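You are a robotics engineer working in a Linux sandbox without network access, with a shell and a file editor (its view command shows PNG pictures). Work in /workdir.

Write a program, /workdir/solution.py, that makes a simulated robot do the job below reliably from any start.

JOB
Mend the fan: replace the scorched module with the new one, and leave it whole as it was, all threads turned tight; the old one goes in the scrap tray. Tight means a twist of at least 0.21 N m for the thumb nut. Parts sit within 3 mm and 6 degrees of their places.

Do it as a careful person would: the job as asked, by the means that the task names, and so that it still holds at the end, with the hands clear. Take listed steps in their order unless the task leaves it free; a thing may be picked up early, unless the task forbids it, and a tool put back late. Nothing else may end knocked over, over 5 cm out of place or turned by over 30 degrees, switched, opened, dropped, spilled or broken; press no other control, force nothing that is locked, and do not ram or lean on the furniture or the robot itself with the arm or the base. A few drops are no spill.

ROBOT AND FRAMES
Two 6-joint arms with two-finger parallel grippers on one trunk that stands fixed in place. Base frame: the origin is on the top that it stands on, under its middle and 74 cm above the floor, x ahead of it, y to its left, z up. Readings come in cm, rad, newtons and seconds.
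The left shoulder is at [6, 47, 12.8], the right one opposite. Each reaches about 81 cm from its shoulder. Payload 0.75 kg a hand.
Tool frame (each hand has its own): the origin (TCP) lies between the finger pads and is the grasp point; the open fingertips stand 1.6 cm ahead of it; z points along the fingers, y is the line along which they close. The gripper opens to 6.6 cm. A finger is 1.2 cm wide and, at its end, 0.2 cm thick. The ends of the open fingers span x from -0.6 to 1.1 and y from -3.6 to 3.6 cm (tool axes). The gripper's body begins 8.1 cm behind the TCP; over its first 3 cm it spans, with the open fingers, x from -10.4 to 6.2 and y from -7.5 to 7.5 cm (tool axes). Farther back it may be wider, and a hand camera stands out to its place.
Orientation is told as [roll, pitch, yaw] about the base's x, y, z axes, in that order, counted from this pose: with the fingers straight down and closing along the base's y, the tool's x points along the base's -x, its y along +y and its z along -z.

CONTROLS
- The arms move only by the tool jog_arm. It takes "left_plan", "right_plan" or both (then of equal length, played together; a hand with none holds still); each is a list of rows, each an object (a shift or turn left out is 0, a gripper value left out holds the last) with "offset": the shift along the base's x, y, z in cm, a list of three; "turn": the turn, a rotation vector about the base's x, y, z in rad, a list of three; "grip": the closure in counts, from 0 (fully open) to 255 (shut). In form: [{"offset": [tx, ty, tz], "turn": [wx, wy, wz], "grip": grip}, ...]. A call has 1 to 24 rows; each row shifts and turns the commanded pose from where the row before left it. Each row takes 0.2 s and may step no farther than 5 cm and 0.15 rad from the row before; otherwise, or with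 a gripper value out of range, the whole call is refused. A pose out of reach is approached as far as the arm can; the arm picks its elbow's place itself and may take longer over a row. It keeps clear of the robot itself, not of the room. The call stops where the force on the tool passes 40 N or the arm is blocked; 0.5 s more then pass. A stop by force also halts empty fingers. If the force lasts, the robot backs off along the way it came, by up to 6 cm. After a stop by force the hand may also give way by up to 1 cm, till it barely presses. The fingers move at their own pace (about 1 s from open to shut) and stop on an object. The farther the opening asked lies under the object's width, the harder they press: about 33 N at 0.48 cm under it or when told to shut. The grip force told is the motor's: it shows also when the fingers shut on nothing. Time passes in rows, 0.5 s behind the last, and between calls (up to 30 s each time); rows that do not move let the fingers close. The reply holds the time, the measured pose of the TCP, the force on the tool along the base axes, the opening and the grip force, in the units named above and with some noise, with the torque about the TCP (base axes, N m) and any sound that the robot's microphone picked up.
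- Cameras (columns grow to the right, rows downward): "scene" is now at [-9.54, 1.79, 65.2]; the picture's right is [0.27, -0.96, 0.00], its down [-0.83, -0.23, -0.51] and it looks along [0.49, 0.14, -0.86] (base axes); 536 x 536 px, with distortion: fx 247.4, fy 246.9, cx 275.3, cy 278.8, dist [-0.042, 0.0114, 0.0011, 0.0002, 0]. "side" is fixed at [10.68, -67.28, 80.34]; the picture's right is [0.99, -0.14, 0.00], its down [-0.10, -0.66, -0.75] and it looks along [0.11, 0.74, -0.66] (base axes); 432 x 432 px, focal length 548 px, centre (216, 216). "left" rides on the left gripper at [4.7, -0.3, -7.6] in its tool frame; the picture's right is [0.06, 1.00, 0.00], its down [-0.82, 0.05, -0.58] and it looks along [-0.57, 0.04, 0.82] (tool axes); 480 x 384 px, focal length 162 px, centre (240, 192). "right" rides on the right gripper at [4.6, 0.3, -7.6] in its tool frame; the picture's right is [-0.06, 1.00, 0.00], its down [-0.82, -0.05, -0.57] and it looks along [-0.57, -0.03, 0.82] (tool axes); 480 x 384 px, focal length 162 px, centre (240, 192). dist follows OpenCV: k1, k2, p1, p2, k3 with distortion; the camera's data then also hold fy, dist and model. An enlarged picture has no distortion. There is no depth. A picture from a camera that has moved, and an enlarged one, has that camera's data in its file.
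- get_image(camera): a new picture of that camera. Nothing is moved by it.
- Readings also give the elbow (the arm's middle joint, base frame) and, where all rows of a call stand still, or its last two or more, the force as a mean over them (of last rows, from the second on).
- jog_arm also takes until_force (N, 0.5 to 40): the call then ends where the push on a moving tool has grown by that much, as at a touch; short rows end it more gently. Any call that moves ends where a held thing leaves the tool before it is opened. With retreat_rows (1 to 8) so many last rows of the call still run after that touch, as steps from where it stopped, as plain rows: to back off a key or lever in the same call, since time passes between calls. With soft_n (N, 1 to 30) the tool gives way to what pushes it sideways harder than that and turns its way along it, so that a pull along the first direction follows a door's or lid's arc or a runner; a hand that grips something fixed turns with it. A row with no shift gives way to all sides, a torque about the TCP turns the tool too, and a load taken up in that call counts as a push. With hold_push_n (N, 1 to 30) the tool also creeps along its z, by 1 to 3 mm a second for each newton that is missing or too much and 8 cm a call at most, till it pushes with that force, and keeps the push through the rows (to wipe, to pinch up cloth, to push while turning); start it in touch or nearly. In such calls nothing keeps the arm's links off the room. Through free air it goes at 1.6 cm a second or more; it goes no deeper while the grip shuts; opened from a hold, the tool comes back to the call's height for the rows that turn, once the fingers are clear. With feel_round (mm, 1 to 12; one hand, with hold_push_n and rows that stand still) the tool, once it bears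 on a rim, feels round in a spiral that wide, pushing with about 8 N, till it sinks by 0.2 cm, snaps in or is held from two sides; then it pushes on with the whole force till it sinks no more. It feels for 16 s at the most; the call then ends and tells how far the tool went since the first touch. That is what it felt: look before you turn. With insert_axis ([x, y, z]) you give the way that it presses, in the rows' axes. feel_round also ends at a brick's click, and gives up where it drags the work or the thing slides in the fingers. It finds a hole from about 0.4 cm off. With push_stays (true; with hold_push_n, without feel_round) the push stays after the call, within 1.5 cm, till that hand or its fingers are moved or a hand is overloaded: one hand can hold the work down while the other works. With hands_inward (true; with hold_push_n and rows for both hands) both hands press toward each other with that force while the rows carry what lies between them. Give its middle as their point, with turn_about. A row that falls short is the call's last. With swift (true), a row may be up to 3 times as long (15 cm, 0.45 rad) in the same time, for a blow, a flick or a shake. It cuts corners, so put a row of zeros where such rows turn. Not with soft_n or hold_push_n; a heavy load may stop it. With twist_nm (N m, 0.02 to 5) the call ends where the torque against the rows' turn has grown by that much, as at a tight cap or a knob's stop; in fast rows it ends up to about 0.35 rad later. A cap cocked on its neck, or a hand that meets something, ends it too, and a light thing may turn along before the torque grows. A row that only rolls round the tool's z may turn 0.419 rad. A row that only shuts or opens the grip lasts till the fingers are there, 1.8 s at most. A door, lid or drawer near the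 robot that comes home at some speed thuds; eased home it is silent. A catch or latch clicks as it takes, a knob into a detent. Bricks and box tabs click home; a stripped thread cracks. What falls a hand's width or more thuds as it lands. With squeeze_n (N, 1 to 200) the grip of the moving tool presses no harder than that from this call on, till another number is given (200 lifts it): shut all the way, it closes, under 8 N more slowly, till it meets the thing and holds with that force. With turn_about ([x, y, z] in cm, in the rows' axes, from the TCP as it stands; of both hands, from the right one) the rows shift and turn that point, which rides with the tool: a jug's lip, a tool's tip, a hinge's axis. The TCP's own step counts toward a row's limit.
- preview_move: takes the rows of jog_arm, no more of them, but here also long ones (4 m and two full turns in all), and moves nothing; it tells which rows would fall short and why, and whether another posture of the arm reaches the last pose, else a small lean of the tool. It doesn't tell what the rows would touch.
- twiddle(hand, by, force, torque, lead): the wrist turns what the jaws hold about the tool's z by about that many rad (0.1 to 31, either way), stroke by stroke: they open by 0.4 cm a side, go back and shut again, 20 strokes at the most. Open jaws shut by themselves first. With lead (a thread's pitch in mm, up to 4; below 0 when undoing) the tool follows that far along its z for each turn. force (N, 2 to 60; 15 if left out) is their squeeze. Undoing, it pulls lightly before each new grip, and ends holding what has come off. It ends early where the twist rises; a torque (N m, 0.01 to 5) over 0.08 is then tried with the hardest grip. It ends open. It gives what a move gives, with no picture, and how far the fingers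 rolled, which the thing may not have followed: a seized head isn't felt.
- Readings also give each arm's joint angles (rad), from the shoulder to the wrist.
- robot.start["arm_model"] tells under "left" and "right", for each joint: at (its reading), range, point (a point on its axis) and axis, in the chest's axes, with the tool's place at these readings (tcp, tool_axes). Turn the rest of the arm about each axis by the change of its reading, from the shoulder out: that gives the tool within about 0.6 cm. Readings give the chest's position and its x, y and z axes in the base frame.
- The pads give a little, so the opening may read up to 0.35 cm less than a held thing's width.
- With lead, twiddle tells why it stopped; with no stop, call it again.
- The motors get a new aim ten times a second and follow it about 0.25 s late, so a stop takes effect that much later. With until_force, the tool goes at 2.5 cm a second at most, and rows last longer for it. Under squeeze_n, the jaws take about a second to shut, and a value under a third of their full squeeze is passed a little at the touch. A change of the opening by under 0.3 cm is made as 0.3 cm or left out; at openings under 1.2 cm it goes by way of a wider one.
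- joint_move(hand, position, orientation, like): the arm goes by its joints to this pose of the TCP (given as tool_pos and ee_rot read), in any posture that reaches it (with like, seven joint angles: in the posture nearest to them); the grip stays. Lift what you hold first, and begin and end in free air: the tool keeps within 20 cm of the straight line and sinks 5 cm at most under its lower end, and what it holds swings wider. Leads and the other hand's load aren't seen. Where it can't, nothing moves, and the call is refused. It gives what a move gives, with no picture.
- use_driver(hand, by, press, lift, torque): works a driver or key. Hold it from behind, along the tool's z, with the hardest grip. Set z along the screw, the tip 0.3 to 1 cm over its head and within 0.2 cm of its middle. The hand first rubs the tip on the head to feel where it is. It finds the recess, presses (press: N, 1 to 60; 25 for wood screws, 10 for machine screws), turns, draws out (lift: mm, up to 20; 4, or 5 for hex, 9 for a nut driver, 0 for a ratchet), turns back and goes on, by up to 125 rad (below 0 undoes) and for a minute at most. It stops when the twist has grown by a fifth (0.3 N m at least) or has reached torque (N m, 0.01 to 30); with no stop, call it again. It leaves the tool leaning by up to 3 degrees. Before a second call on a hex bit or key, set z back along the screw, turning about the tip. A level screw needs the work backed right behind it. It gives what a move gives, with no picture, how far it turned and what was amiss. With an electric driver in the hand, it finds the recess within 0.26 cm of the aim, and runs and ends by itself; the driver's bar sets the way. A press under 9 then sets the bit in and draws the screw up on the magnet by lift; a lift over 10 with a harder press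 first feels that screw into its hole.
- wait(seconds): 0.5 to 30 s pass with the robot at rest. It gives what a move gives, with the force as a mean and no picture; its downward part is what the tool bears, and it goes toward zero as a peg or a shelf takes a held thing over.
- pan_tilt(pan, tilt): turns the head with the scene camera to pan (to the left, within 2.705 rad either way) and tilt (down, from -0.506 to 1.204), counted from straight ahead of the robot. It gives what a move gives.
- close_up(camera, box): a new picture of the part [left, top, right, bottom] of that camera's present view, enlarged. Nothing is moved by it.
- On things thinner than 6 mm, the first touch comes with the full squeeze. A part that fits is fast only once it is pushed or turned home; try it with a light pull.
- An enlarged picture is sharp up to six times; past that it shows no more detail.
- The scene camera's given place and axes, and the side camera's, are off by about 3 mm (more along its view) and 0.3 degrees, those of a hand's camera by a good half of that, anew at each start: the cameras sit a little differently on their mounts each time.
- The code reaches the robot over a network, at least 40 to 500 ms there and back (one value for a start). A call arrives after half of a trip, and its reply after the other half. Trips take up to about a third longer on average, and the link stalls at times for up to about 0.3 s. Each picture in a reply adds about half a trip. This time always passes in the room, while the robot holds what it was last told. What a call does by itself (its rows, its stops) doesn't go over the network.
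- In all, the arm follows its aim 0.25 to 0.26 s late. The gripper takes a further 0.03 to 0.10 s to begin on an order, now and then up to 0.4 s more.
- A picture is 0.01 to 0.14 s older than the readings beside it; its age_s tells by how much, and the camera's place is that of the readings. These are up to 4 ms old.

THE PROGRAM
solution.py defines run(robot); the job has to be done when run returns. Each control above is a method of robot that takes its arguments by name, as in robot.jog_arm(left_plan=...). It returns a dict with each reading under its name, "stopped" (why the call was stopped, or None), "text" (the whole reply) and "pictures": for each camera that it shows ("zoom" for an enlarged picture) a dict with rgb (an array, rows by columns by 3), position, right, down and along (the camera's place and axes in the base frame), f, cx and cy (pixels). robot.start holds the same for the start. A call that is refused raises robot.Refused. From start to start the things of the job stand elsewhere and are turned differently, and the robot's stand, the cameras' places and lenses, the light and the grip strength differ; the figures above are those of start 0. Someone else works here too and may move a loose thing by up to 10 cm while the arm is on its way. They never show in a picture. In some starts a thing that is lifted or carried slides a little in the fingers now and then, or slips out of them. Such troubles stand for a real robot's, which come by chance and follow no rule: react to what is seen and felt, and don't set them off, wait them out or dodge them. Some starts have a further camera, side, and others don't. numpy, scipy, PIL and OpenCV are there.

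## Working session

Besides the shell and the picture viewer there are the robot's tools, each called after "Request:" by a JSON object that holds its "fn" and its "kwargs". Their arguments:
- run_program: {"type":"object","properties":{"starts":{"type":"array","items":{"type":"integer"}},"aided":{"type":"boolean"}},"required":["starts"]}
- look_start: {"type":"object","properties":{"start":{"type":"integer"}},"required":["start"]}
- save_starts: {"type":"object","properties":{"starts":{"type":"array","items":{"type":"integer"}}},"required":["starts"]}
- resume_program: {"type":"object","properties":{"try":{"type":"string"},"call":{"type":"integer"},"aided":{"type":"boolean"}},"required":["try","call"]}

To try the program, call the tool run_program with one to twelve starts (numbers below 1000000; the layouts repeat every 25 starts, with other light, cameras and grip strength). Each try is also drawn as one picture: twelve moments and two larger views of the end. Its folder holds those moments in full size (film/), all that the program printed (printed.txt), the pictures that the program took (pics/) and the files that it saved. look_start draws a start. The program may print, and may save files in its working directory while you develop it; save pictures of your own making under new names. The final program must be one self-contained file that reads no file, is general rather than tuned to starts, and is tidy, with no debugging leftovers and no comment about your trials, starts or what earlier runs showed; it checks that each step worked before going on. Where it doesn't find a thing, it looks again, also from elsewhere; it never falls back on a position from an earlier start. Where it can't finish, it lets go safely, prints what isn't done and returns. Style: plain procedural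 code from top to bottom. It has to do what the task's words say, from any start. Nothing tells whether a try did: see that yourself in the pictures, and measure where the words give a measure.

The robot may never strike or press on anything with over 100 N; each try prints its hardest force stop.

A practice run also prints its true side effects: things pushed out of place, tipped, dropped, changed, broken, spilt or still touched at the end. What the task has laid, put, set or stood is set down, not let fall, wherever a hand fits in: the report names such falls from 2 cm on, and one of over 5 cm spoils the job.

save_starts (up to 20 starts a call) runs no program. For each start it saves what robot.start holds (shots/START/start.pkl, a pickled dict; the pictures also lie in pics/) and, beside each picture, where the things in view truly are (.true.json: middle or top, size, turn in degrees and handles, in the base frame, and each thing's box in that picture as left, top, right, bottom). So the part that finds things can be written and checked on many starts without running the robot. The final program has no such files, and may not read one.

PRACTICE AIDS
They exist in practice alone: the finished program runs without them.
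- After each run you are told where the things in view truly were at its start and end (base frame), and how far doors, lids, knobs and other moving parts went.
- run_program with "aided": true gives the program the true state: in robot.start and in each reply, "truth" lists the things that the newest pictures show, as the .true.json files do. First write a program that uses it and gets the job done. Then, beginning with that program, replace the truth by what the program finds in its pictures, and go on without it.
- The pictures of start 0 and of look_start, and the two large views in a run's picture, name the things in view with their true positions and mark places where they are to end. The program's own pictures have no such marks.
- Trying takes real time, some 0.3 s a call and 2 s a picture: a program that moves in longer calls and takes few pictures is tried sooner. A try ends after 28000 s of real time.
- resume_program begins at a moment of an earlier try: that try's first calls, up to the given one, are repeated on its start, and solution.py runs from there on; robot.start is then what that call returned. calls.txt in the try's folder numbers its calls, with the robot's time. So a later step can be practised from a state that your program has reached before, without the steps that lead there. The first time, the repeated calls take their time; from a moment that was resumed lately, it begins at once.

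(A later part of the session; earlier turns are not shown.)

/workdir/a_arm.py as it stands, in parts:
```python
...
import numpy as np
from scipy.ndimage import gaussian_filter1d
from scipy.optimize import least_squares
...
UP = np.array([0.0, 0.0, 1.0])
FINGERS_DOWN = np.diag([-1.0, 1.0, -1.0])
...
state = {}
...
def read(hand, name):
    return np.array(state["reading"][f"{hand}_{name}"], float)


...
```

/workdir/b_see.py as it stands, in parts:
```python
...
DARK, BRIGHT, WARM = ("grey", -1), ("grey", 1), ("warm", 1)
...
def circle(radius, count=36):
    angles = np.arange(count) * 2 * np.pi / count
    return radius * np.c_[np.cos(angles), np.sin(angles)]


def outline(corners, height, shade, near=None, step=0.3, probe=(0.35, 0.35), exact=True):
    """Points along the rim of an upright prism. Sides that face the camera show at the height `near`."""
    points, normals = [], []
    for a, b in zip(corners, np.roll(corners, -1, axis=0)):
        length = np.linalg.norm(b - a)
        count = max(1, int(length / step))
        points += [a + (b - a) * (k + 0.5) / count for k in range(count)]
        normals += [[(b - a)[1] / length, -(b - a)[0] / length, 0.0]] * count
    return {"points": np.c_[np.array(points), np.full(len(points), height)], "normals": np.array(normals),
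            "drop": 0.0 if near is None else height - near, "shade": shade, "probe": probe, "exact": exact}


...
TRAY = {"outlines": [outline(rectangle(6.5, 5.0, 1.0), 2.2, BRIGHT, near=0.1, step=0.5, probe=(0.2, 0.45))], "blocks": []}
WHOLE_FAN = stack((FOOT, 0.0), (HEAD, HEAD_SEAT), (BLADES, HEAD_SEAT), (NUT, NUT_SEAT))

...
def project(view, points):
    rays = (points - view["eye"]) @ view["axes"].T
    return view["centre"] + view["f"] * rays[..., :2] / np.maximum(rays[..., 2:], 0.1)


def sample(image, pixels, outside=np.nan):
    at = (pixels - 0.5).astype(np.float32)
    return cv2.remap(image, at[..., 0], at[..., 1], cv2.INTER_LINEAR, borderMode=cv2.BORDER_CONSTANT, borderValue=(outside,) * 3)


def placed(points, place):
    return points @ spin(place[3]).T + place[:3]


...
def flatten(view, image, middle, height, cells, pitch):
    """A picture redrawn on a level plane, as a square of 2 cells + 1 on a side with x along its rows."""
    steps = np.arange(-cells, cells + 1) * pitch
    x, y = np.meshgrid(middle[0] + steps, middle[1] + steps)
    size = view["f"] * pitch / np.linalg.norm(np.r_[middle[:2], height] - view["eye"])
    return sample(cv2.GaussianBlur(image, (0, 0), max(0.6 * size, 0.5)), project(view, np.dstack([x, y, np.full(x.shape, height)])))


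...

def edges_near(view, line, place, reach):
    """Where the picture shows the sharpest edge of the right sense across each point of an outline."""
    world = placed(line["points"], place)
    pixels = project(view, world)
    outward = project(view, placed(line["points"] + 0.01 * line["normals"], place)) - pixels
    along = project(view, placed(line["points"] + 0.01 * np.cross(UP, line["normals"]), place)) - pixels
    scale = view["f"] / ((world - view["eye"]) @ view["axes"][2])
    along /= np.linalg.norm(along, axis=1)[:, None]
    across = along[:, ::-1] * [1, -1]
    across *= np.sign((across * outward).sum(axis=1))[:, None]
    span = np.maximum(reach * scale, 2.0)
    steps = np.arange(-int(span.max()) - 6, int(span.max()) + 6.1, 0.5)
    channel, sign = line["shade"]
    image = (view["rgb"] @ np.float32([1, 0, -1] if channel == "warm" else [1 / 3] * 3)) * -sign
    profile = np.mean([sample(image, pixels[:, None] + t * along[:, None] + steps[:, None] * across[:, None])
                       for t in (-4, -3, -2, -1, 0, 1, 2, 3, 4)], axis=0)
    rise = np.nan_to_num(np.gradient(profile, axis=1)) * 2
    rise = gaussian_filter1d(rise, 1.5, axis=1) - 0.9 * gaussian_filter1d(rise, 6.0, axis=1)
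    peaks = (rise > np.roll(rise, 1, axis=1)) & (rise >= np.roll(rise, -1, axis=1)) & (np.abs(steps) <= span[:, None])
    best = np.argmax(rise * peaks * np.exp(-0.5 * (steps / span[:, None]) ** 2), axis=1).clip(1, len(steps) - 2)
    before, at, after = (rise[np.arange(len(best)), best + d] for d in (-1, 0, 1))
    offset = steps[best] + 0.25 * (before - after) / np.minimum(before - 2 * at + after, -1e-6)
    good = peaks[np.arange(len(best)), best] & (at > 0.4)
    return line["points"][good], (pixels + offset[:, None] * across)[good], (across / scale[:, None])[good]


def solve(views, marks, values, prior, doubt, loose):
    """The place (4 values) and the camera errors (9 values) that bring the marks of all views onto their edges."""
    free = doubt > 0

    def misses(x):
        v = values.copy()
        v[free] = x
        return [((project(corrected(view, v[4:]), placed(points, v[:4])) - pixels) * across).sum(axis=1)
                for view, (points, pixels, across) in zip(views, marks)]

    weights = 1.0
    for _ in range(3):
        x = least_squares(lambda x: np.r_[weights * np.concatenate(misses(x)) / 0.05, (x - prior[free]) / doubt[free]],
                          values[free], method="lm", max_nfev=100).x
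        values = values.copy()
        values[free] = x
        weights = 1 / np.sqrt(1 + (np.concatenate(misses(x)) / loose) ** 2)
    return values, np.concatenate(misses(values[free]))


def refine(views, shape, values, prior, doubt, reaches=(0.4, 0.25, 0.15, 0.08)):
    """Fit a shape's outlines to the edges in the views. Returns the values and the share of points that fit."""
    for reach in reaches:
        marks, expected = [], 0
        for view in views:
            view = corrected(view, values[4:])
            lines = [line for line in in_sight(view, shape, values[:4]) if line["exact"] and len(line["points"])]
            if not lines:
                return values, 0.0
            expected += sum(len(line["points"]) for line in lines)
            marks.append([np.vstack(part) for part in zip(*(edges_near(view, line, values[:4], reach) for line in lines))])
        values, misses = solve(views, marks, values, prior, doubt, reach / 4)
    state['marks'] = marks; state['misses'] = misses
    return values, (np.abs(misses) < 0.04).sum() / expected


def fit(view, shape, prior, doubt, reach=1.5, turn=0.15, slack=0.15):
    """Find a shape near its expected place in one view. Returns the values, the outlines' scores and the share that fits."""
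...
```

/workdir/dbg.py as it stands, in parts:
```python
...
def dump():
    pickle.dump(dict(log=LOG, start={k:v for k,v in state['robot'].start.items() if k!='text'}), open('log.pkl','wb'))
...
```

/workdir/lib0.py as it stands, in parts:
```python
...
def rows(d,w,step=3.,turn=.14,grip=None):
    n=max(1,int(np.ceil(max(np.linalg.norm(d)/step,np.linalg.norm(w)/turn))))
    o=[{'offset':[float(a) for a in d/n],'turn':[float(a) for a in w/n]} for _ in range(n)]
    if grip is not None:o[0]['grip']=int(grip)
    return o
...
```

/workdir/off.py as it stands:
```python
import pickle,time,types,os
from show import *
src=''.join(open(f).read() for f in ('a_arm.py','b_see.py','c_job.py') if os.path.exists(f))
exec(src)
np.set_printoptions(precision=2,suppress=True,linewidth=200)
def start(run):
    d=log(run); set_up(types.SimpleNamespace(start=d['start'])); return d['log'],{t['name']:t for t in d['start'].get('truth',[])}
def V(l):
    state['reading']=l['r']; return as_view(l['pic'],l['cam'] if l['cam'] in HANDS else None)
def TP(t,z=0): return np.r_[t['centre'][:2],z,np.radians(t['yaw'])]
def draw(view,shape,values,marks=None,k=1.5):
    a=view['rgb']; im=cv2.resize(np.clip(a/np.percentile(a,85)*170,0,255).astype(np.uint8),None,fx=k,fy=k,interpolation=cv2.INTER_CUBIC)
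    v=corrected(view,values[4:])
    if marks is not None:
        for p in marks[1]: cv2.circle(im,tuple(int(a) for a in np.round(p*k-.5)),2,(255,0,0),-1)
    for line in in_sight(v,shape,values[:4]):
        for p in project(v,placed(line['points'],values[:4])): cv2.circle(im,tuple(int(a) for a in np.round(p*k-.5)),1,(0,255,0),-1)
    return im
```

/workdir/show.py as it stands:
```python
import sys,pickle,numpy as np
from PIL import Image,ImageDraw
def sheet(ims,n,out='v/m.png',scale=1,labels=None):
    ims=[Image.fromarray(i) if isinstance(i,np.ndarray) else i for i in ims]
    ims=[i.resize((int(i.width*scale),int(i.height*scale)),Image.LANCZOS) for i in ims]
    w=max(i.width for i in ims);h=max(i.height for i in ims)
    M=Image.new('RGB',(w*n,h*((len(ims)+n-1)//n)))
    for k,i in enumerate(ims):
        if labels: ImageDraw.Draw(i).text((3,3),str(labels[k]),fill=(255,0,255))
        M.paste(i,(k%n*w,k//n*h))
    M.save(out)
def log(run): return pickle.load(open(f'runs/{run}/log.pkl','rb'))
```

View /workdir/start0/pics/000_scene.png

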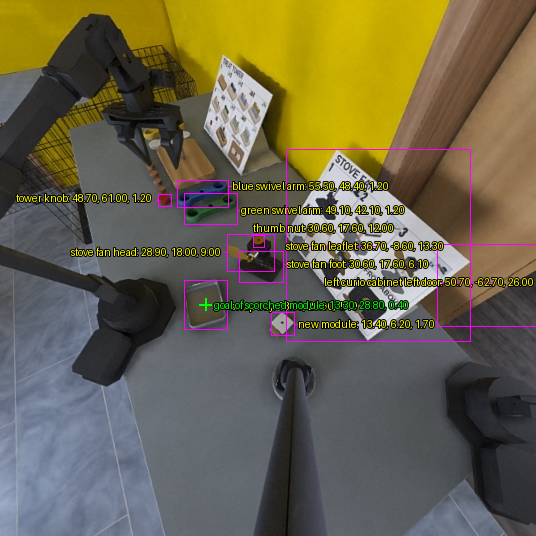

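View /workdir/v/m.png

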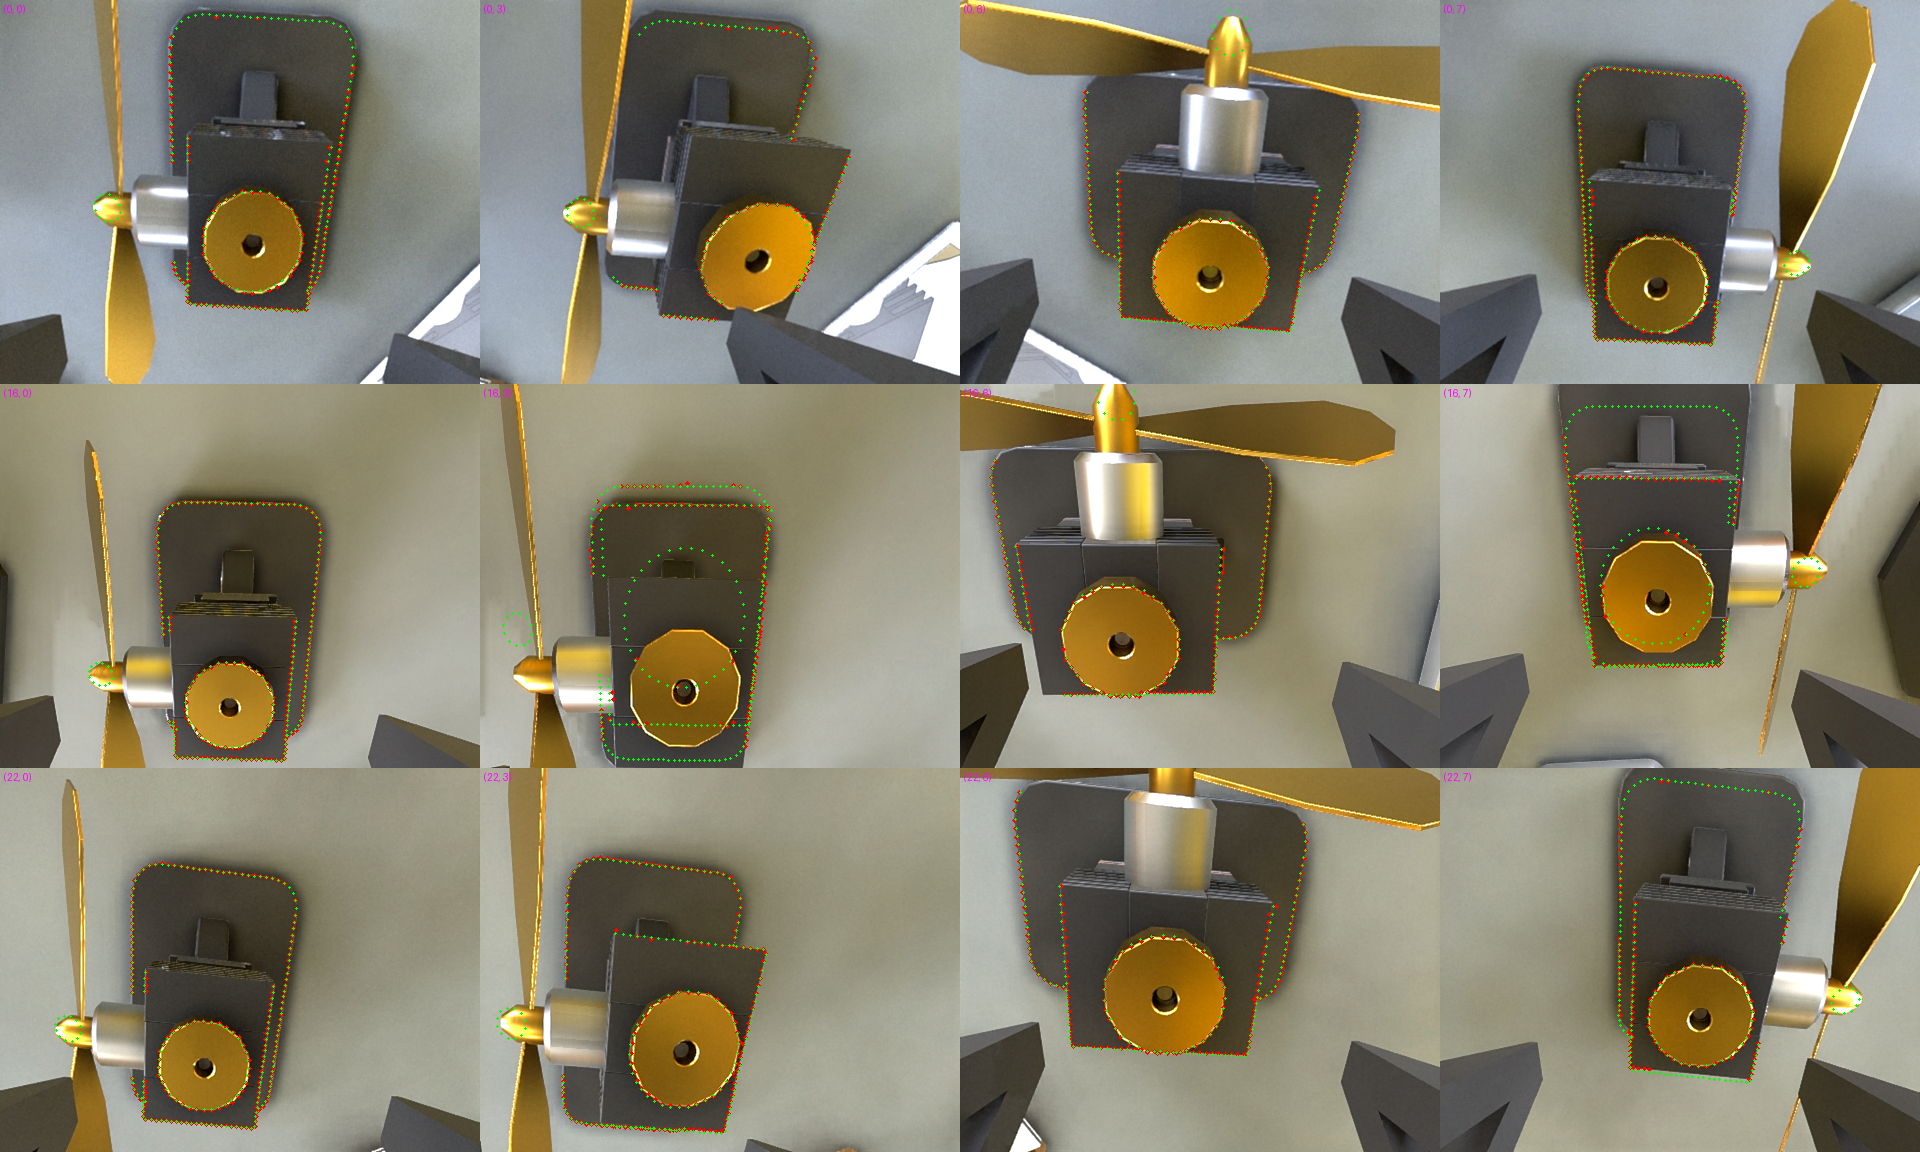

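```bash
cd /workdir && cat > t2.py <<'E'
from off import *
ims=[];lab=[]
for s in (0,2,16,22):
    L,T=start(f'015_start{s}')
    ls=[l for l in L if l['tag']=='module']
    for i in (1,2):
        v=V(ls[i]); a=v['rgb']; im=np.clip(a/np.percentile(a,85)*170,0,255).astype(np.uint8).copy()
        P=np.array([[x,y,1.6] for x in(-.6,.6) for y in(-3.3,3.3)])@v['tool'].T+v['tcp']
        for p in project(v,P): cv2.circle(im,tuple(int(a) for a in np.round(p-.5)),2,(255,0,0),-1)
        ims.append(im); lab.append((s,i,round(v['f'])))
sheet(ims,4,labels=lab)
E
python t2.py
```

```text
(no output)
```

View /workdir/v/m.png

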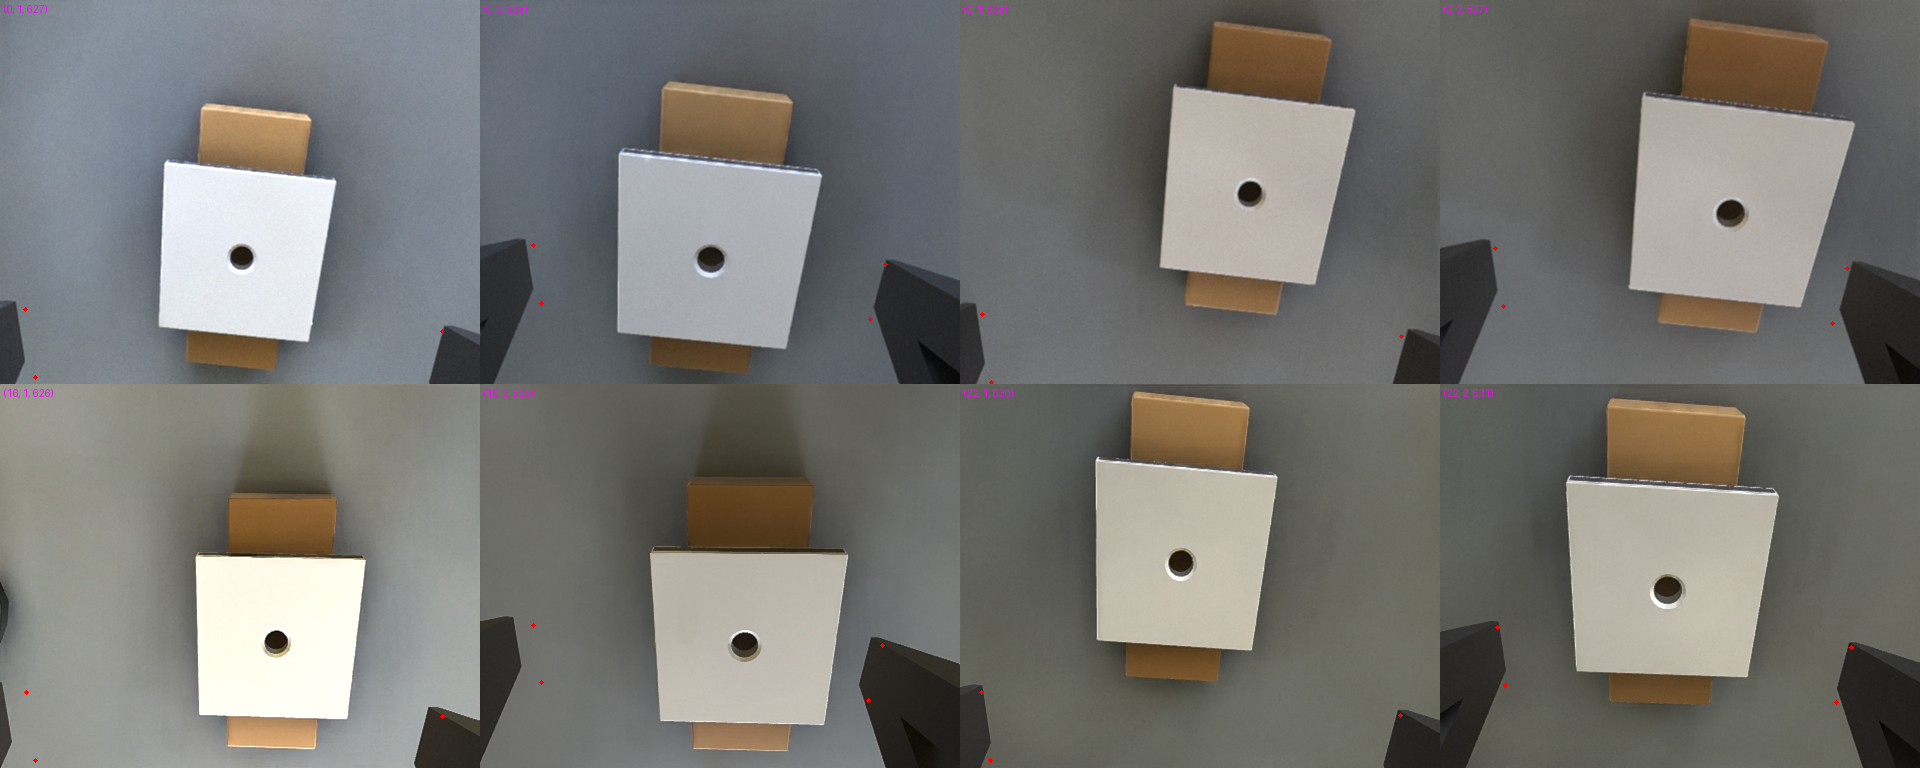

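```bash
cd /workdir && cat > t2.py <<'E'
from off import *
ims=[];lab=[]
def tool_view(v):
    a=state[v['hand']]; return dict(v,hand=None,eye=a['eye'],axes=a['view'])
for s in (0,1,2,3,5,11,12,15,16,19,22,23):
    L,T=start(f'015_start{s}')
    ls=[l for l in L if l['tag']=='module']
    v=tool_view(V(ls[2]))
    g=flatten(v,v['grey'],np.zeros(2),1.6,250,0.02)[:,150:350]
    out=[]
    for sg in(-1,1):
        ys=250+sg*np.arange(140,200); 
        def edge(p):
            d=np.abs(gaussian_filter1d(np.nan_to_num(np.gradient(p)),1.2)); k=d.argmax(); w=d[max(k-2,0):k+3]; return (w*np.arange(max(k-2,0),k+3)[:len(w)]).sum()/w.sum()
        yin=[(140+edge(g[ys,100+k-3:100+k+4].mean(1)))*.02 for k in(-12,0,12)]
        y0=int(round(yin[1]/.02)); 
        fr=[(edge(g[250+sg*(y0+d),105:170])+5)*.02 for d in(8,25)]
        bk=[(edge(g[250+sg*(y0+d),20:95])-80)*.02 for d in(8,25)]
        out+= [*yin,*fr,*bk]
    print(s,np.array(out),'half',round((out[1]+out[8])/2,3),state['left']['eye'],v['opening'])
    ims.append(np.dstack([np.clip((np.nan_to_num(g)-2.5)*90,0,255).astype(np.uint8)]*3)); lab.append(s)
sheet(ims,6,labels=lab,scale=.8)
E
python t2.py
```

```text
0 [ 3.42  3.44  3.44  0.72  0.62 -0.64 -1.32  3.3   3.3   3.3   0.7   0.62 -0.6  -1.22] half 3.369 [ 4.58 -0.3  -7.7 ] 6.61
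1 [ 3.36  3.36  3.36  0.82  0.65 -0.62 -1.32  3.5   3.5   3.5   0.72  0.62 -0.62 -1.22] half 3.427 [ 4.59 -0.28 -7.71] 6.6
2 [ 3.38  3.38  3.38  0.76  0.68 -0.6  -1.3   3.38  3.38  3.38  0.73  0.66 -0.58 -1.18] half 3.378 [ 4.57 -0.29 -7.69] 6.59
3 [ 3.54  3.46  3.46  0.96  0.88 -0.4  -1.1   3.58  3.5   3.5   0.89  0.74 -0.38 -0.96] half 3.479 [ 4.59 -0.29 -7.72] 6.59
5 [ 3.25  3.26  3.26  0.72  0.62 -0.64 -1.36  3.33  3.32  3.32  0.7   0.61 -0.56 -1.18] half 3.29 [ 4.58 -0.28 -7.7 ] 6.6
11 [ 3.25  3.26  3.26  0.64  0.54 -0.74 -1.48  3.44  3.43  3.43  0.64  0.54 -0.66 -1.26] half 3.346 [ 4.59 -0.31 -7.72] 6.6
12 [ 3.25  3.26  3.26  0.72  0.62 -0.66 -1.36  3.44  3.44  3.44  0.7   0.62 -0.6  -1.2 ] half 3.349 [ 4.57 -0.28 -7.68] 6.6
15 [ 3.29  3.29  3.3   0.7   0.6  -0.68 -1.38  3.36  3.36  3.36  0.68  0.6  -0.6  -1.2 ] half 3.328 [ 4.59 -0.3  -7.7 ] 6.59
16 [ 3.64  3.64  3.64  0.74  0.66 -0.58 -1.24  3.04  3.04  3.04  0.75  0.66 -0.56 -1.22] half 3.339 [ 4.59 -0.3  -7.67] 6.59
19 [ 3.42  3.42  3.43  0.66  0.56 -0.68 -1.36  3.32  3.32  3.32  0.64  0.54 -0.68 -1.32] half 3.371 [ 4.58 -0.26 -7.72] 6.59
22 [ 3.26  3.26  3.26  0.72  0.63 -0.6  -1.3   3.24  3.24  3.24  0.69  0.62 -0.58 -1.2 ] half 3.252 [ 4.57 -0.28 -7.71] 6.6
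23 [ 3.1   3.    2.99  0.98  0.91 -0.4  -1.12  3.76  3.64  3.63  0.92  0.78 -0.3  -0.86] half 3.317 [ 4.55 -0.27 -7.66] 6.59
```

View /workdir/v/m.png

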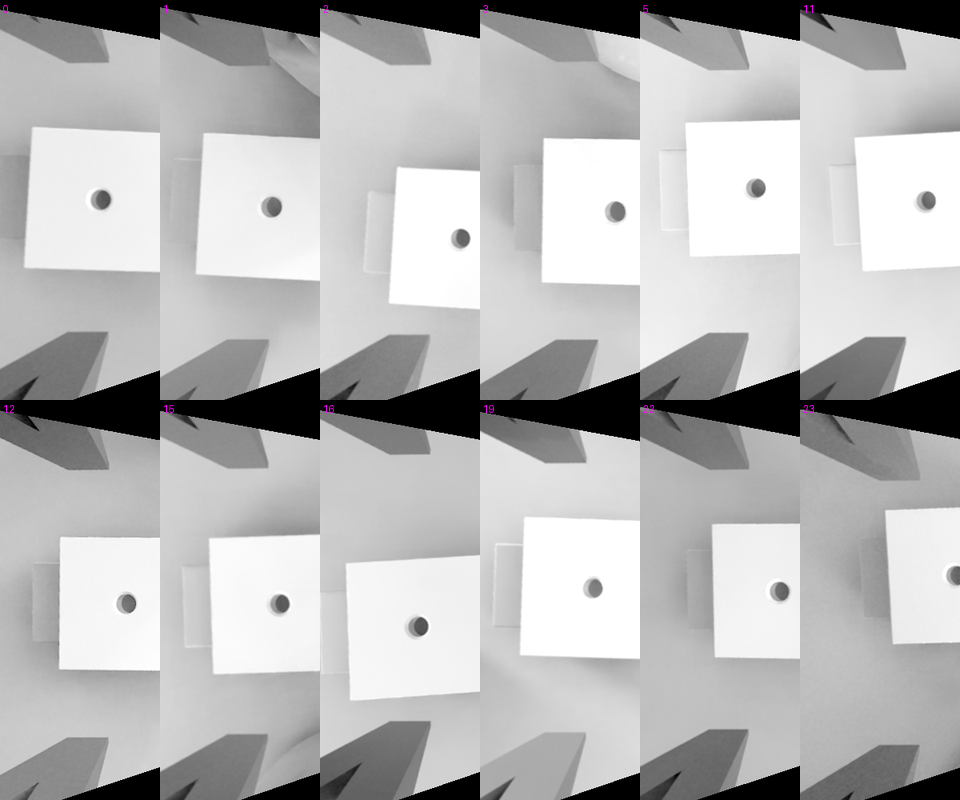

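```bash
cd /workdir && python - <<'E'
s=open('b_see.py').read()
s=s.replace('''def outline(corners, height, shade, near=None, step=0.3, probe=(0.35, 0.35), exact=True):''','''def outline(corners, height, shade, near=None, step=0.3, probe=(0.35, 0.35), exact=True, closed=True):''')
s=s.replace('''    for a, b in zip(corners, np.roll(corners, -1, axis=0)):''','''    for a, b in zip(corners if closed else corners[:-1], np.roll(corners, -1, axis=0)):''')
s=s.replace('''WHOLE_FAN =''','''TIP = np.array([[-0.70, 3.70], [-0.79, 3.355], [0.28, 3.355], [0.95, 3.70]])
FINGERTIPS = {"outlines": [outline(corners, -1.6, DARK, step=0.08, probe=(0.15, 0.15), closed=False)
                           for corners in (TIP, TIP[::-1] * [1, -1])], "blocks": []}
WHOLE_FAN =''')
open('b_see.py','w').write(s)
E
cat > t2.py <<'E'
from off import *
ims=[];lab=[];out={}
def tips(v):
    a=state[v['hand']]; w=dict(v,hand=None,eye=FINGERS_DOWN@a['eye'],axes=a['view']@FINGERS_DOWN)
    x,sc,sh=fit(w,FINGERTIPS,np.zeros(13),np.r_[.3,.3,.3,.01,np.zeros(9)],.7,0,.13)
    return -FINGERS_DOWN@x[:3],sh,sc,x[3]
for s in (0,1,2,3,5,11,12,15,16,19,22,23):
    L,T=start(f'015_start{s}'); o=TP(T['stove fan foot']); rows=[]
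    dm,sh,sc,yw=tips(V([l for l in L if l['tag']=='module'][2])); print(s,'dm',dm*10,round(sh,2),sc,round(np.degrees(yw),2),tips(V([l for l in L if l['tag']=='tray'][1]))[:2])
    ls=[l for l in L if l['tag']=='fan']; vs=[V(l) for l in ls]
    x,sc,sh=fit(vs[0],WHOLE_FAN,np.r_[o,0,0,0,dm,0,0,0],np.r_[5,5,1,.3,.1,.1,0,np.zeros(6)],3,.2,1.)
    x[6]=-(x[3]-o[3]); x[3]=o[3]
    xs=[]
    for i,v in enumerate(vs):
        y,sc,sh=fit(v,WHOLE_FAN,x,np.r_[5,5,1,.3,.1,.1,0,np.zeros(6)],.8,0,.13)
        rows.append(np.r_[y[:3]-o[:3],np.degrees(y[3]-o[3]),np.degrees(y[4:6]),sc.min(),sh,np.median(np.abs(state['misses']))*10]); xs.append(y)
        if sh<.7: ims.append(draw(v,WHOLE_FAN,y,state['marks'][0],1)); lab.append((s,i))
    print(np.array(rows)) if s in(0,16,22) else print(np.mean(rows,0),'\n',np.std(rows,0))
    out[s]=(dm,xs)
pickle.dump(out,open('v/t2.pkl','wb'))
sheet(ims[:12],4,labels=lab); print(lab)
E
python t2.py
```

```text
0 dm [0.21 0.64 0.36] 0.98 [0.9  0.88] 0.05 (array([0.02, 0.07, 0.05]), np.float64(1.0))
[[ 0.18  0.5  -0.22  0.08  0.12  4.15  0.9   0.5   0.18]
 [ 0.32  0.14 -0.03 -0.35 -2.26  2.27  0.9   0.68  0.13]
 [ 0.37  0.18 -0.04 -0.79 -1.47  2.15  0.94  0.72  0.13]
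 [ 0.5  -0.03 -0.22 -0.99 -1.13  3.76  0.8   0.55  0.23]
 [ 0.52  0.29  0.22 -0.83 -0.03  2.27  0.75  0.62  0.15]
 [ 0.44  0.22  0.05 -0.31 -1.16  2.47  0.91  0.55  0.24]
 [ 0.42  0.16  0.22 -0.64 -2.39  2.75  0.84  0.86  0.29]
 [ 0.42  0.23  0.07 -0.85 -2.32  2.55  0.93  0.83  0.1 ]
 [ 0.49  0.48  0.16  0.11 -1.05  2.24  0.85  0.59  0.19]]
1 dm [-0.63 -0.59  1.96] 0.98 [0.91 0.83] -0.01 (array([-0.05, -0.01,  0.05]), np.float64(0.6923076923076923))
[ 0.22  0.17  0.07 -0.11 -0.31  0.26  0.87  0.79  0.13] 
 [0.05 0.11 0.09 0.12 0.27 0.23 0.08 0.11 0.07]
2 dm [-0.31  0.03  0.61] 0.98 [0.92 0.94] 0.0 (array([-0.03,  0.  ,  0.07]), np.float64(1.0))
[-0.47 -0.84  0.14 -0.61  2.76  0.84  0.83  0.82  0.16] 
 [0.06 0.04 0.04 0.24 0.08 0.19 0.19 0.09 0.05]
3 dm [-3.43 -0.07  3.4 ] 0.98 [0.94 0.82] 0.07 (array([-0.35, -0.01,  0.35]), np.float64(0.9615384615384616))
[-0.12  0.42  0.17  0.13 -0.21 -1.78  0.8   0.8   0.16] 
 [0.09 0.08 0.1  0.11 0.29 0.43 0.1  0.1  0.09]
5 dm [ 1.18 -0.45 -1.83] 1.0 [0.95 0.9 ] 0.1 (array([ 0.12, -0.05, -0.18]), np.float64(1.0))
[ 0.28  0.26  0.12 -0.1  -0.86  0.31  0.83  0.83  0.15] 
 [0.06 0.07 0.08 0.14 0.31 0.26 0.13 0.08 0.05]
11 dm [ 1.26 -0.92 -0.35] 1.0 [0.94 0.94] 0.2 (array([ 0.13, -0.09, -0.03]), np.float64(0.9230769230769231))
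[ 0.13 -0.22  0.01 -0.24  0.07  1.38  0.9   0.8   0.18] 
 [0.04 0.05 0.03 0.22 0.14 0.17 0.09 0.09 0.03]
12 dm [ 0.47 -0.95 -0.05] 1.0 [0.89 0.94] 0.07 (array([ 0.33,  0.09, -0.56]), np.float64(0.6730769230769231))
[-0.12  0.04  0.05  0.08  0.18 -0.09  0.87  0.76  0.14] 
 [0.05 0.1  0.08 0.3  0.49 0.43 0.05 0.11 0.09]
15 dm [ 0.9  -0.39 -0.78] 1.0 [0.93 0.86] 0.12 (array([ 0.09, -0.04, -0.09]), np.float64(0.9423076923076923))
[-0.04  0.01  0.15 -0.19 -0.04  0.28  0.88  0.85  0.16] 
 [0.05 0.03 0.03 0.17 0.1  0.12 0.12 0.03 0.03]
16 dm [ 0.15  3.03 -0.41] 1.0 [0.92 0.94] 0.09 (array([ 0.02,  0.3 , -0.04]), np.float64(0.9807692307692307))
[[-1.44 -0.51  0.04 -0.    2.42 -3.09  0.88  0.9   0.13]
 [-1.36 -0.63  0.07  0.64  2.72 -2.19  0.81  0.91  0.07]
 [-1.52 -0.57  0.03  0.5   2.57 -2.64  0.95  0.9   0.1 ]
 [-1.49 -0.31  0.19  1.88  2.12 -3.08  0.7   0.59  0.23]
 [-1.25 -0.45  0.17  0.46  2.06 -3.43  0.8   0.88  0.16]
 [-1.45 -0.5  -0.02  0.64  2.35 -2.78  0.98  0.73  0.1 ]
 [-1.26 -0.47  0.16  0.05  2.64 -3.29  0.82  0.77  0.18]
 [-1.27 -0.44  0.2   0.51  2.75 -3.35  0.98  0.71  0.16]
 [-1.31 -0.38  0.09 -0.13  2.75 -3.03  0.82  0.82  0.12]]
19 dm [0.86 0.55 0.46] 1.0 [0.81 0.91] 0.01 (array([0.08, 0.05, 0.06]), np.float64(0.9807692307692307))
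[-0.15 -0.14  0.29 -0.42  0.54  0.62  0.91  0.81  0.16] 
 [0.1  0.04 0.1  0.32 0.21 0.27 0.09 0.12 0.08]
22 dm [ 1.6   0.03 -2.89] 1.0 [0.93 0.89] 0.06 (array([ 0.16,  0.  , -0.28]), np.float64(1.0))
[[-0.95  0.02  0.08 -0.    1.46 -3.82  0.91  0.88  0.09]
 [-0.88 -0.16  0.13  0.48  1.69 -3.58  0.95  0.88  0.08]
 [-0.91 -0.11  0.12  0.63  1.51 -3.51  0.97  0.91  0.07]
 [-0.96  0.26  0.33  0.86  1.43 -3.8   0.77  0.75  0.2 ]
 [-0.82  0.05  0.3   0.19  1.34 -4.21  0.62  0.75  0.23]
 [-0.92  0.03  0.1   0.64  1.42 -3.74  0.99  0.88  0.1 ]
 [-0.85  0.04  0.31  0.36  1.62 -3.82  0.81  0.73  0.29]
 [-0.75  0.12  0.1   0.45  1.39 -3.96  0.89  0.88  0.1 ]
 [-0.84  0.15  0.13 -0.22  1.34 -3.9   0.74  0.86  0.11]]
23 dm [-1.9  -3.31 -1.21] 0.96 [0.9  0.82] 0.17 (array([-0.19, -0.33, -0.11]), np.float64(0.9230769230769231))
[-1.41 -0.59  0.05  0.3   3.8  -2.97  0.85  0.86  0.13] 
 [0.11 0.09 0.17 0.44 0.52 0.64 0.11 0.09 0.05]
[(0, 0), (0, 1), (0, 3), (0, 4), (0, 5), (0, 8), (1, 4), (2, 0), (3, 7), (11, 3), (11, 7), (12, 4), (12, 5), (12, 6), (16, 3), (19, 3), (19, 6), (23, 8)]
```

View /workdir/v/m.png

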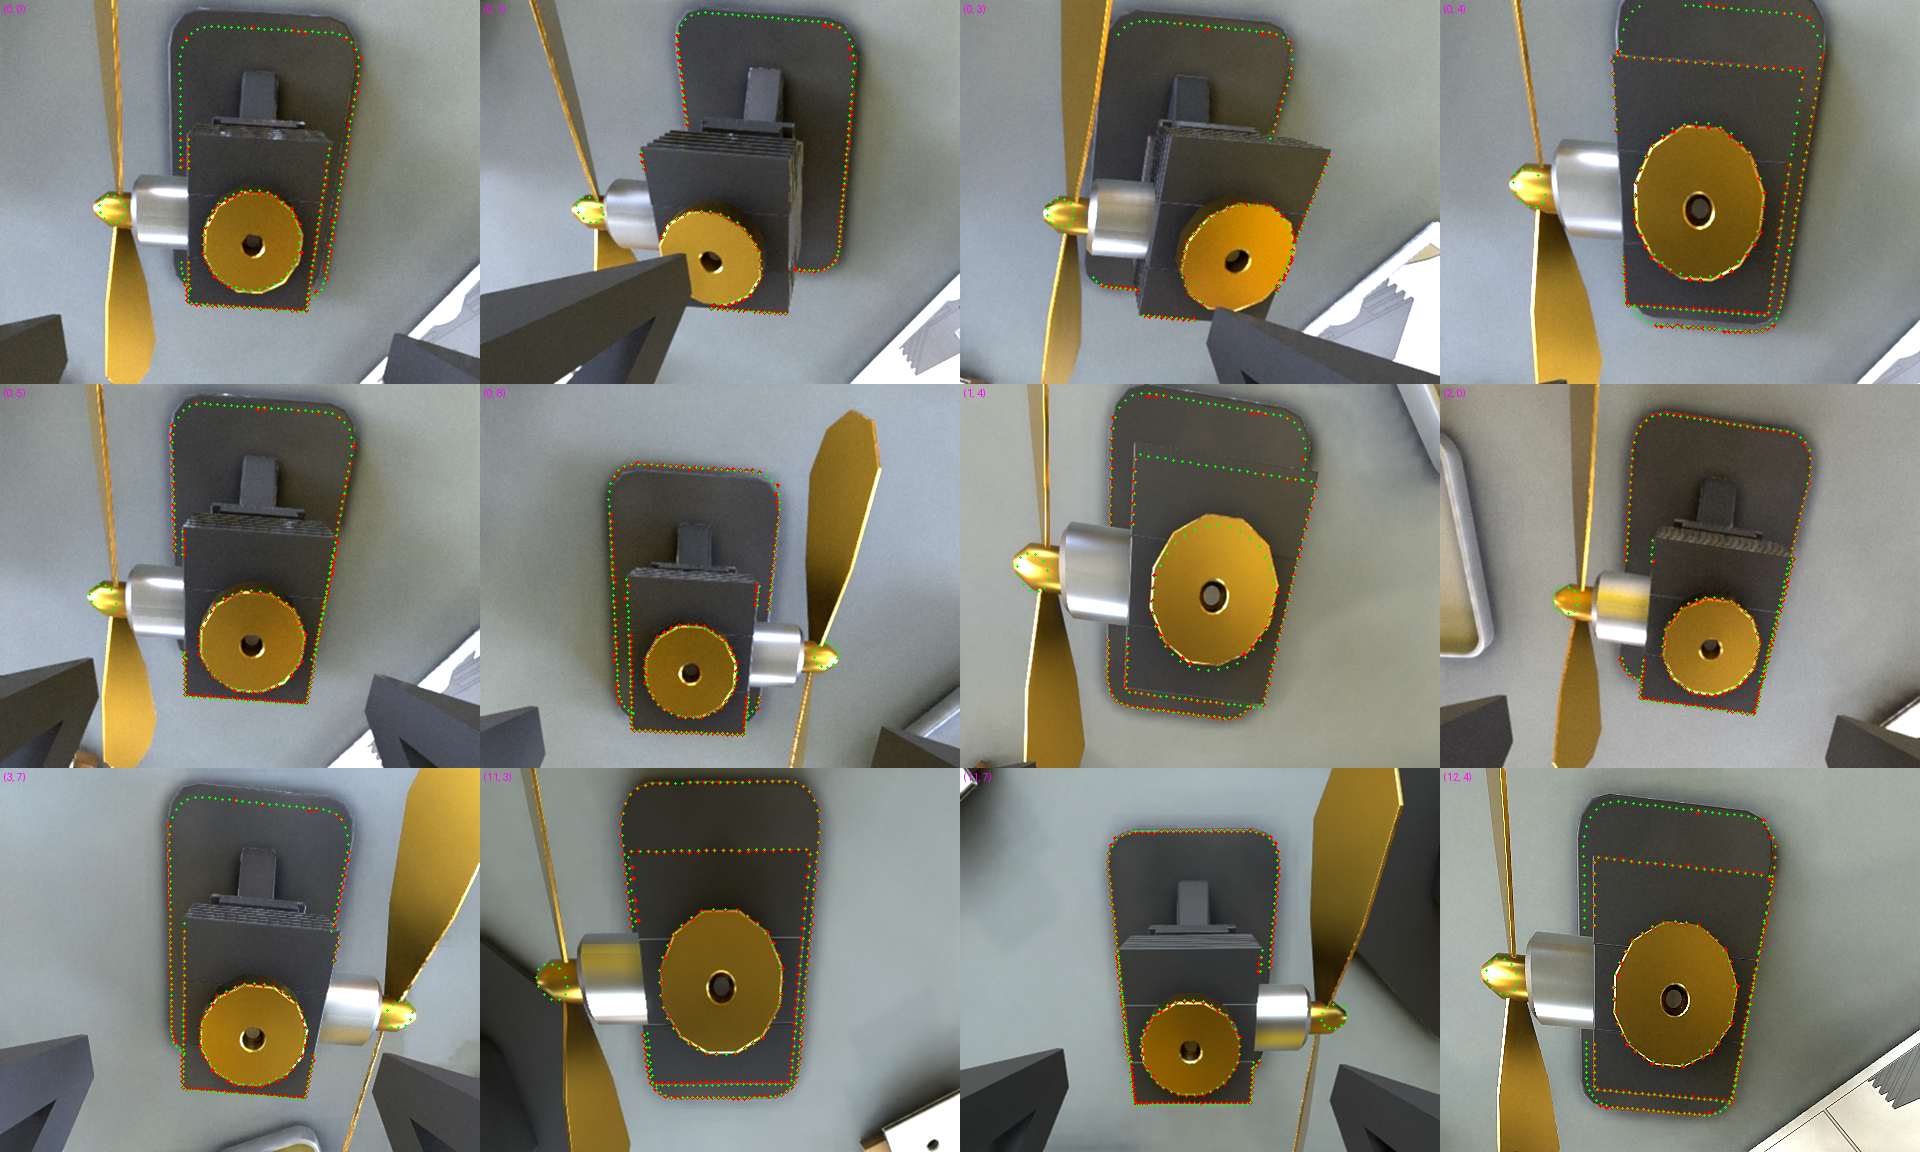

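```bash
cd /workdir && python - <<'E'
s=open('b_see.py').read()
a=s.index('def edges_near'); b=s.index('def solve(')
s=s[:a]+'''def edges_near(view, line, place, reach):
    """The sharp edges across an outline's points: the whole outline is shifted onto the best first, then each point."""
    world = placed(line["points"], place)
    pixels = project(view, world)
    outward, along = ((project(view, placed(line["points"] + 0.01 * way, place)) - pixels) / 0.01
                      for way in (line["normals"], np.cross(UP, line["normals"])))
    along /= np.linalg.norm(along, axis=1)[:, None]
    across = along[:, ::-1] * [1, -1]
    across *= np.sign((across * outward).sum(axis=1))[:, None]
    scale = (across * outward).sum(axis=1)
    half = int(2 * (1.8 * reach * scale.max() + 8))
    steps = np.arange(-half, half + 1) / 2
    channel, sign = line["shade"]
    image = (view["rgb"] @ np.float32([1, 0, -1] if channel == "warm" else [1 / 3] * 3)) * -sign
    profile = np.mean([sample(image, pixels[:, None] + t * along[:, None] + steps[:, None] * across[:, None])
                       for t in range(-4, 5)], axis=0)
    rise = np.nan_to_num(np.gradient(profile, axis=1)) * 2
    rise = gaussian_filter1d(rise, 1.5, axis=1) - 0.9 * gaussian_filter1d(rise, 6.0, axis=1)
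    shifts = np.array([(x, y) for x in np.linspace(-1, 1, 25) for y in np.linspace(-1, 1, 25)])
    moved = scale[:, None] * (line["normals"][:, :2] @ shifts.T) * reach
    strength = maximum_filter1d(np.sqrt(rise.clip(0, 9)), 1 + 2 * int(reach * scale.mean() / 6), axis=1)
    votes = np.take_along_axis(strength, np.round(2 * moved).astype(int) + half, axis=1).sum(axis=0)
    apart = steps - moved[:, np.argmax(votes * (1 - 0.05 * (shifts ** 2).sum(axis=1))), None]
    apart /= np.maximum(reach * scale / 4, 2.0)[:, None]
    peaks = (rise > np.roll(rise, 1, axis=1)) & (rise >= np.roll(rise, -1, axis=1)) & (np.abs(apart) <= 1)
    best = np.argmax(rise * peaks * np.exp(-0.5 * apart ** 2), axis=1).clip(1, len(steps) - 2)
    before, at, after = (rise[np.arange(len(best)), best + d] for d in (-1, 0, 1))
    offset = steps[best] + 0.25 * (before - after) / np.minimum(before - 2 * at + after, -1e-6)
    good = peaks[np.arange(len(best)), best] & (at > 0.4)
    return line["points"][good], (pixels + offset[:, None] * across)[good], (across / scale[:, None])[good]


'''+s[b:]
s=s.replace("reaches=(0.4, 0.25, 0.15, 0.08)","reaches=(0.9, 0.4, 0.2, 0.1)").replace("prior, doubt, reach / 4)","prior, doubt, max(reach / 8, 0.02))")
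open('b_see.py','w').write(s)
s=open('a_arm.py').read()
s=s.replace("import gaussian_filter1d","import gaussian_filter1d, maximum_filter1d")
open('a_arm.py','w').write(s)
E
sed -i 's/,.8,0,.13)/,.8,0,.5)/; s/if sh<.7:/if sh<.74:/' t2.py; sed -i 's/; print(s,.dm.*$//' t2.py;  python t2.py
```

```text
[[ 0.42  0.11  0.04  0.   -2.58  2.83  0.91  0.82  0.11]
 [ 0.35  0.14  0.06 -0.56 -2.63  2.32  0.9   0.74  0.13]
 [ 0.34  0.08  0.08 -0.65 -2.98  2.59  0.94  0.86  0.08]
 [ 0.48  0.08  0.21 -0.38 -1.94  2.95  0.8   0.78  0.22]
 [ 0.47  0.1   0.07 -0.56 -1.91  2.71  0.79  0.85  0.1 ]
 [ 0.41  0.12  0.08 -0.19 -2.48  2.85  0.91  0.83  0.12]
 [ 0.41  0.16  0.22 -0.57 -2.4   2.78  0.84  0.83  0.29]
 [ 0.42  0.23  0.08 -0.82 -2.33  2.56  0.92  0.81  0.1 ]
 [ 0.44  0.25  0.05 -0.05 -2.42  2.53  0.85  0.73  0.1 ]]
[ 0.19  0.18  0.07 -0.07 -0.29  0.58  0.88  0.8   0.13] 
 [0.11 0.08 0.06 0.13 0.27 0.98 0.08 0.08 0.07]
[-0.46 -0.84  0.15 -0.53  2.75  0.81  0.83  0.81  0.15] 
 [0.03 0.04 0.04 0.22 0.08 0.28 0.19 0.07 0.04]
[-0.11  0.43  0.2   0.55 -0.08 -1.99  0.81  0.84  0.15] 
 [0.09 0.11 0.1  0.27 0.35 0.26 0.11 0.06 0.08]
[ 0.25  0.26  0.14 -0.08 -0.92  0.45  0.83  0.85  0.15] 
 [0.05 0.06 0.08 0.2  0.21 0.22 0.13 0.06 0.06]
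[ 0.14 -0.21  0.02 -0.28  0.1   1.35  0.9   0.79  0.18] 
 [0.05 0.05 0.04 0.25 0.17 0.2  0.09 0.09 0.02]
[-0.11  0.01  0.09  0.19 -0.07 -0.25  0.88  0.81  0.11] 
 [0.04 0.09 0.08 0.15 0.33 0.22 0.05 0.06 0.03]
[-0.03  0.01  0.16 -0.23 -0.03  0.24  0.9   0.85  0.15] 
 [0.05 0.04 0.04 0.18 0.11 0.16 0.08 0.04 0.03]
[[-1.44 -0.51  0.04 -0.    2.41 -3.09  0.88  0.9   0.13]
 [-1.36 -0.63  0.07  0.64  2.72 -2.19  0.81  0.88  0.07]
 [-1.52 -0.58  0.03  0.47  2.56 -2.62  0.95  0.9   0.1 ]
 [-1.42 -0.27  0.32  1.26  2.19 -3.54  0.73  0.59  0.25]
 [-1.24 -0.45  0.18  0.46  2.06 -3.47  0.8   0.85  0.16]
 [-1.41 -0.49  0.03  0.72  2.35 -2.93  0.98  0.91  0.16]
 [-1.29 -0.46  0.19  0.3   2.68 -3.19  0.83  0.77  0.14]
 [-1.3  -0.48  0.23  0.61  2.59 -3.19  0.98  0.69  0.15]
 [-1.55 -0.44  0.07 -0.16  2.33 -1.54  0.83  0.66  0.27]]
[-0.16 -0.13  0.29 -0.46  0.58  0.67  0.92  0.81  0.15] 
 [0.11 0.04 0.12 0.34 0.26 0.27 0.09 0.12 0.08]
[[-0.95  0.02  0.08  0.    1.46 -3.82  0.91  0.87  0.09]
 [-0.89 -0.17  0.12  0.52  1.62 -3.52  0.96  0.89  0.07]
 [-0.92 -0.11  0.12  0.64  1.5  -3.51  0.97  0.9   0.07]
 [-0.97  0.27  0.34  0.85  1.47 -3.78  0.77  0.75  0.15]
 [-0.81  0.06  0.31  0.19  1.39 -4.28  0.62  0.85  0.21]
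 [-0.93  0.03  0.1   0.69  1.44 -3.71  0.99  0.88  0.09]
 [-0.84  0.1   0.37  0.47  1.75 -3.91  0.81  0.75  0.24]
 [-0.75  0.12  0.1   0.44  1.39 -3.96  0.92  0.88  0.1 ]
 [-1.24 -0.25  0.03 -0.34 -1.06 -1.31  0.79  0.48  0.27]]
[-1.44 -0.61  0.    0.31  3.56 -2.75  0.85  0.88  0.12] 
 [0.08 0.08 0.08 0.3  0.23 0.32 0.1  0.06 0.03]
[(0, 8), (1, 3), (1, 4), (2, 0), (2, 3), (5, 6), (11, 1), (11, 3), (11, 7), (12, 4), (16, 3), (16, 7), (16, 8), (19, 3), (19, 6), (22, 8)]
```

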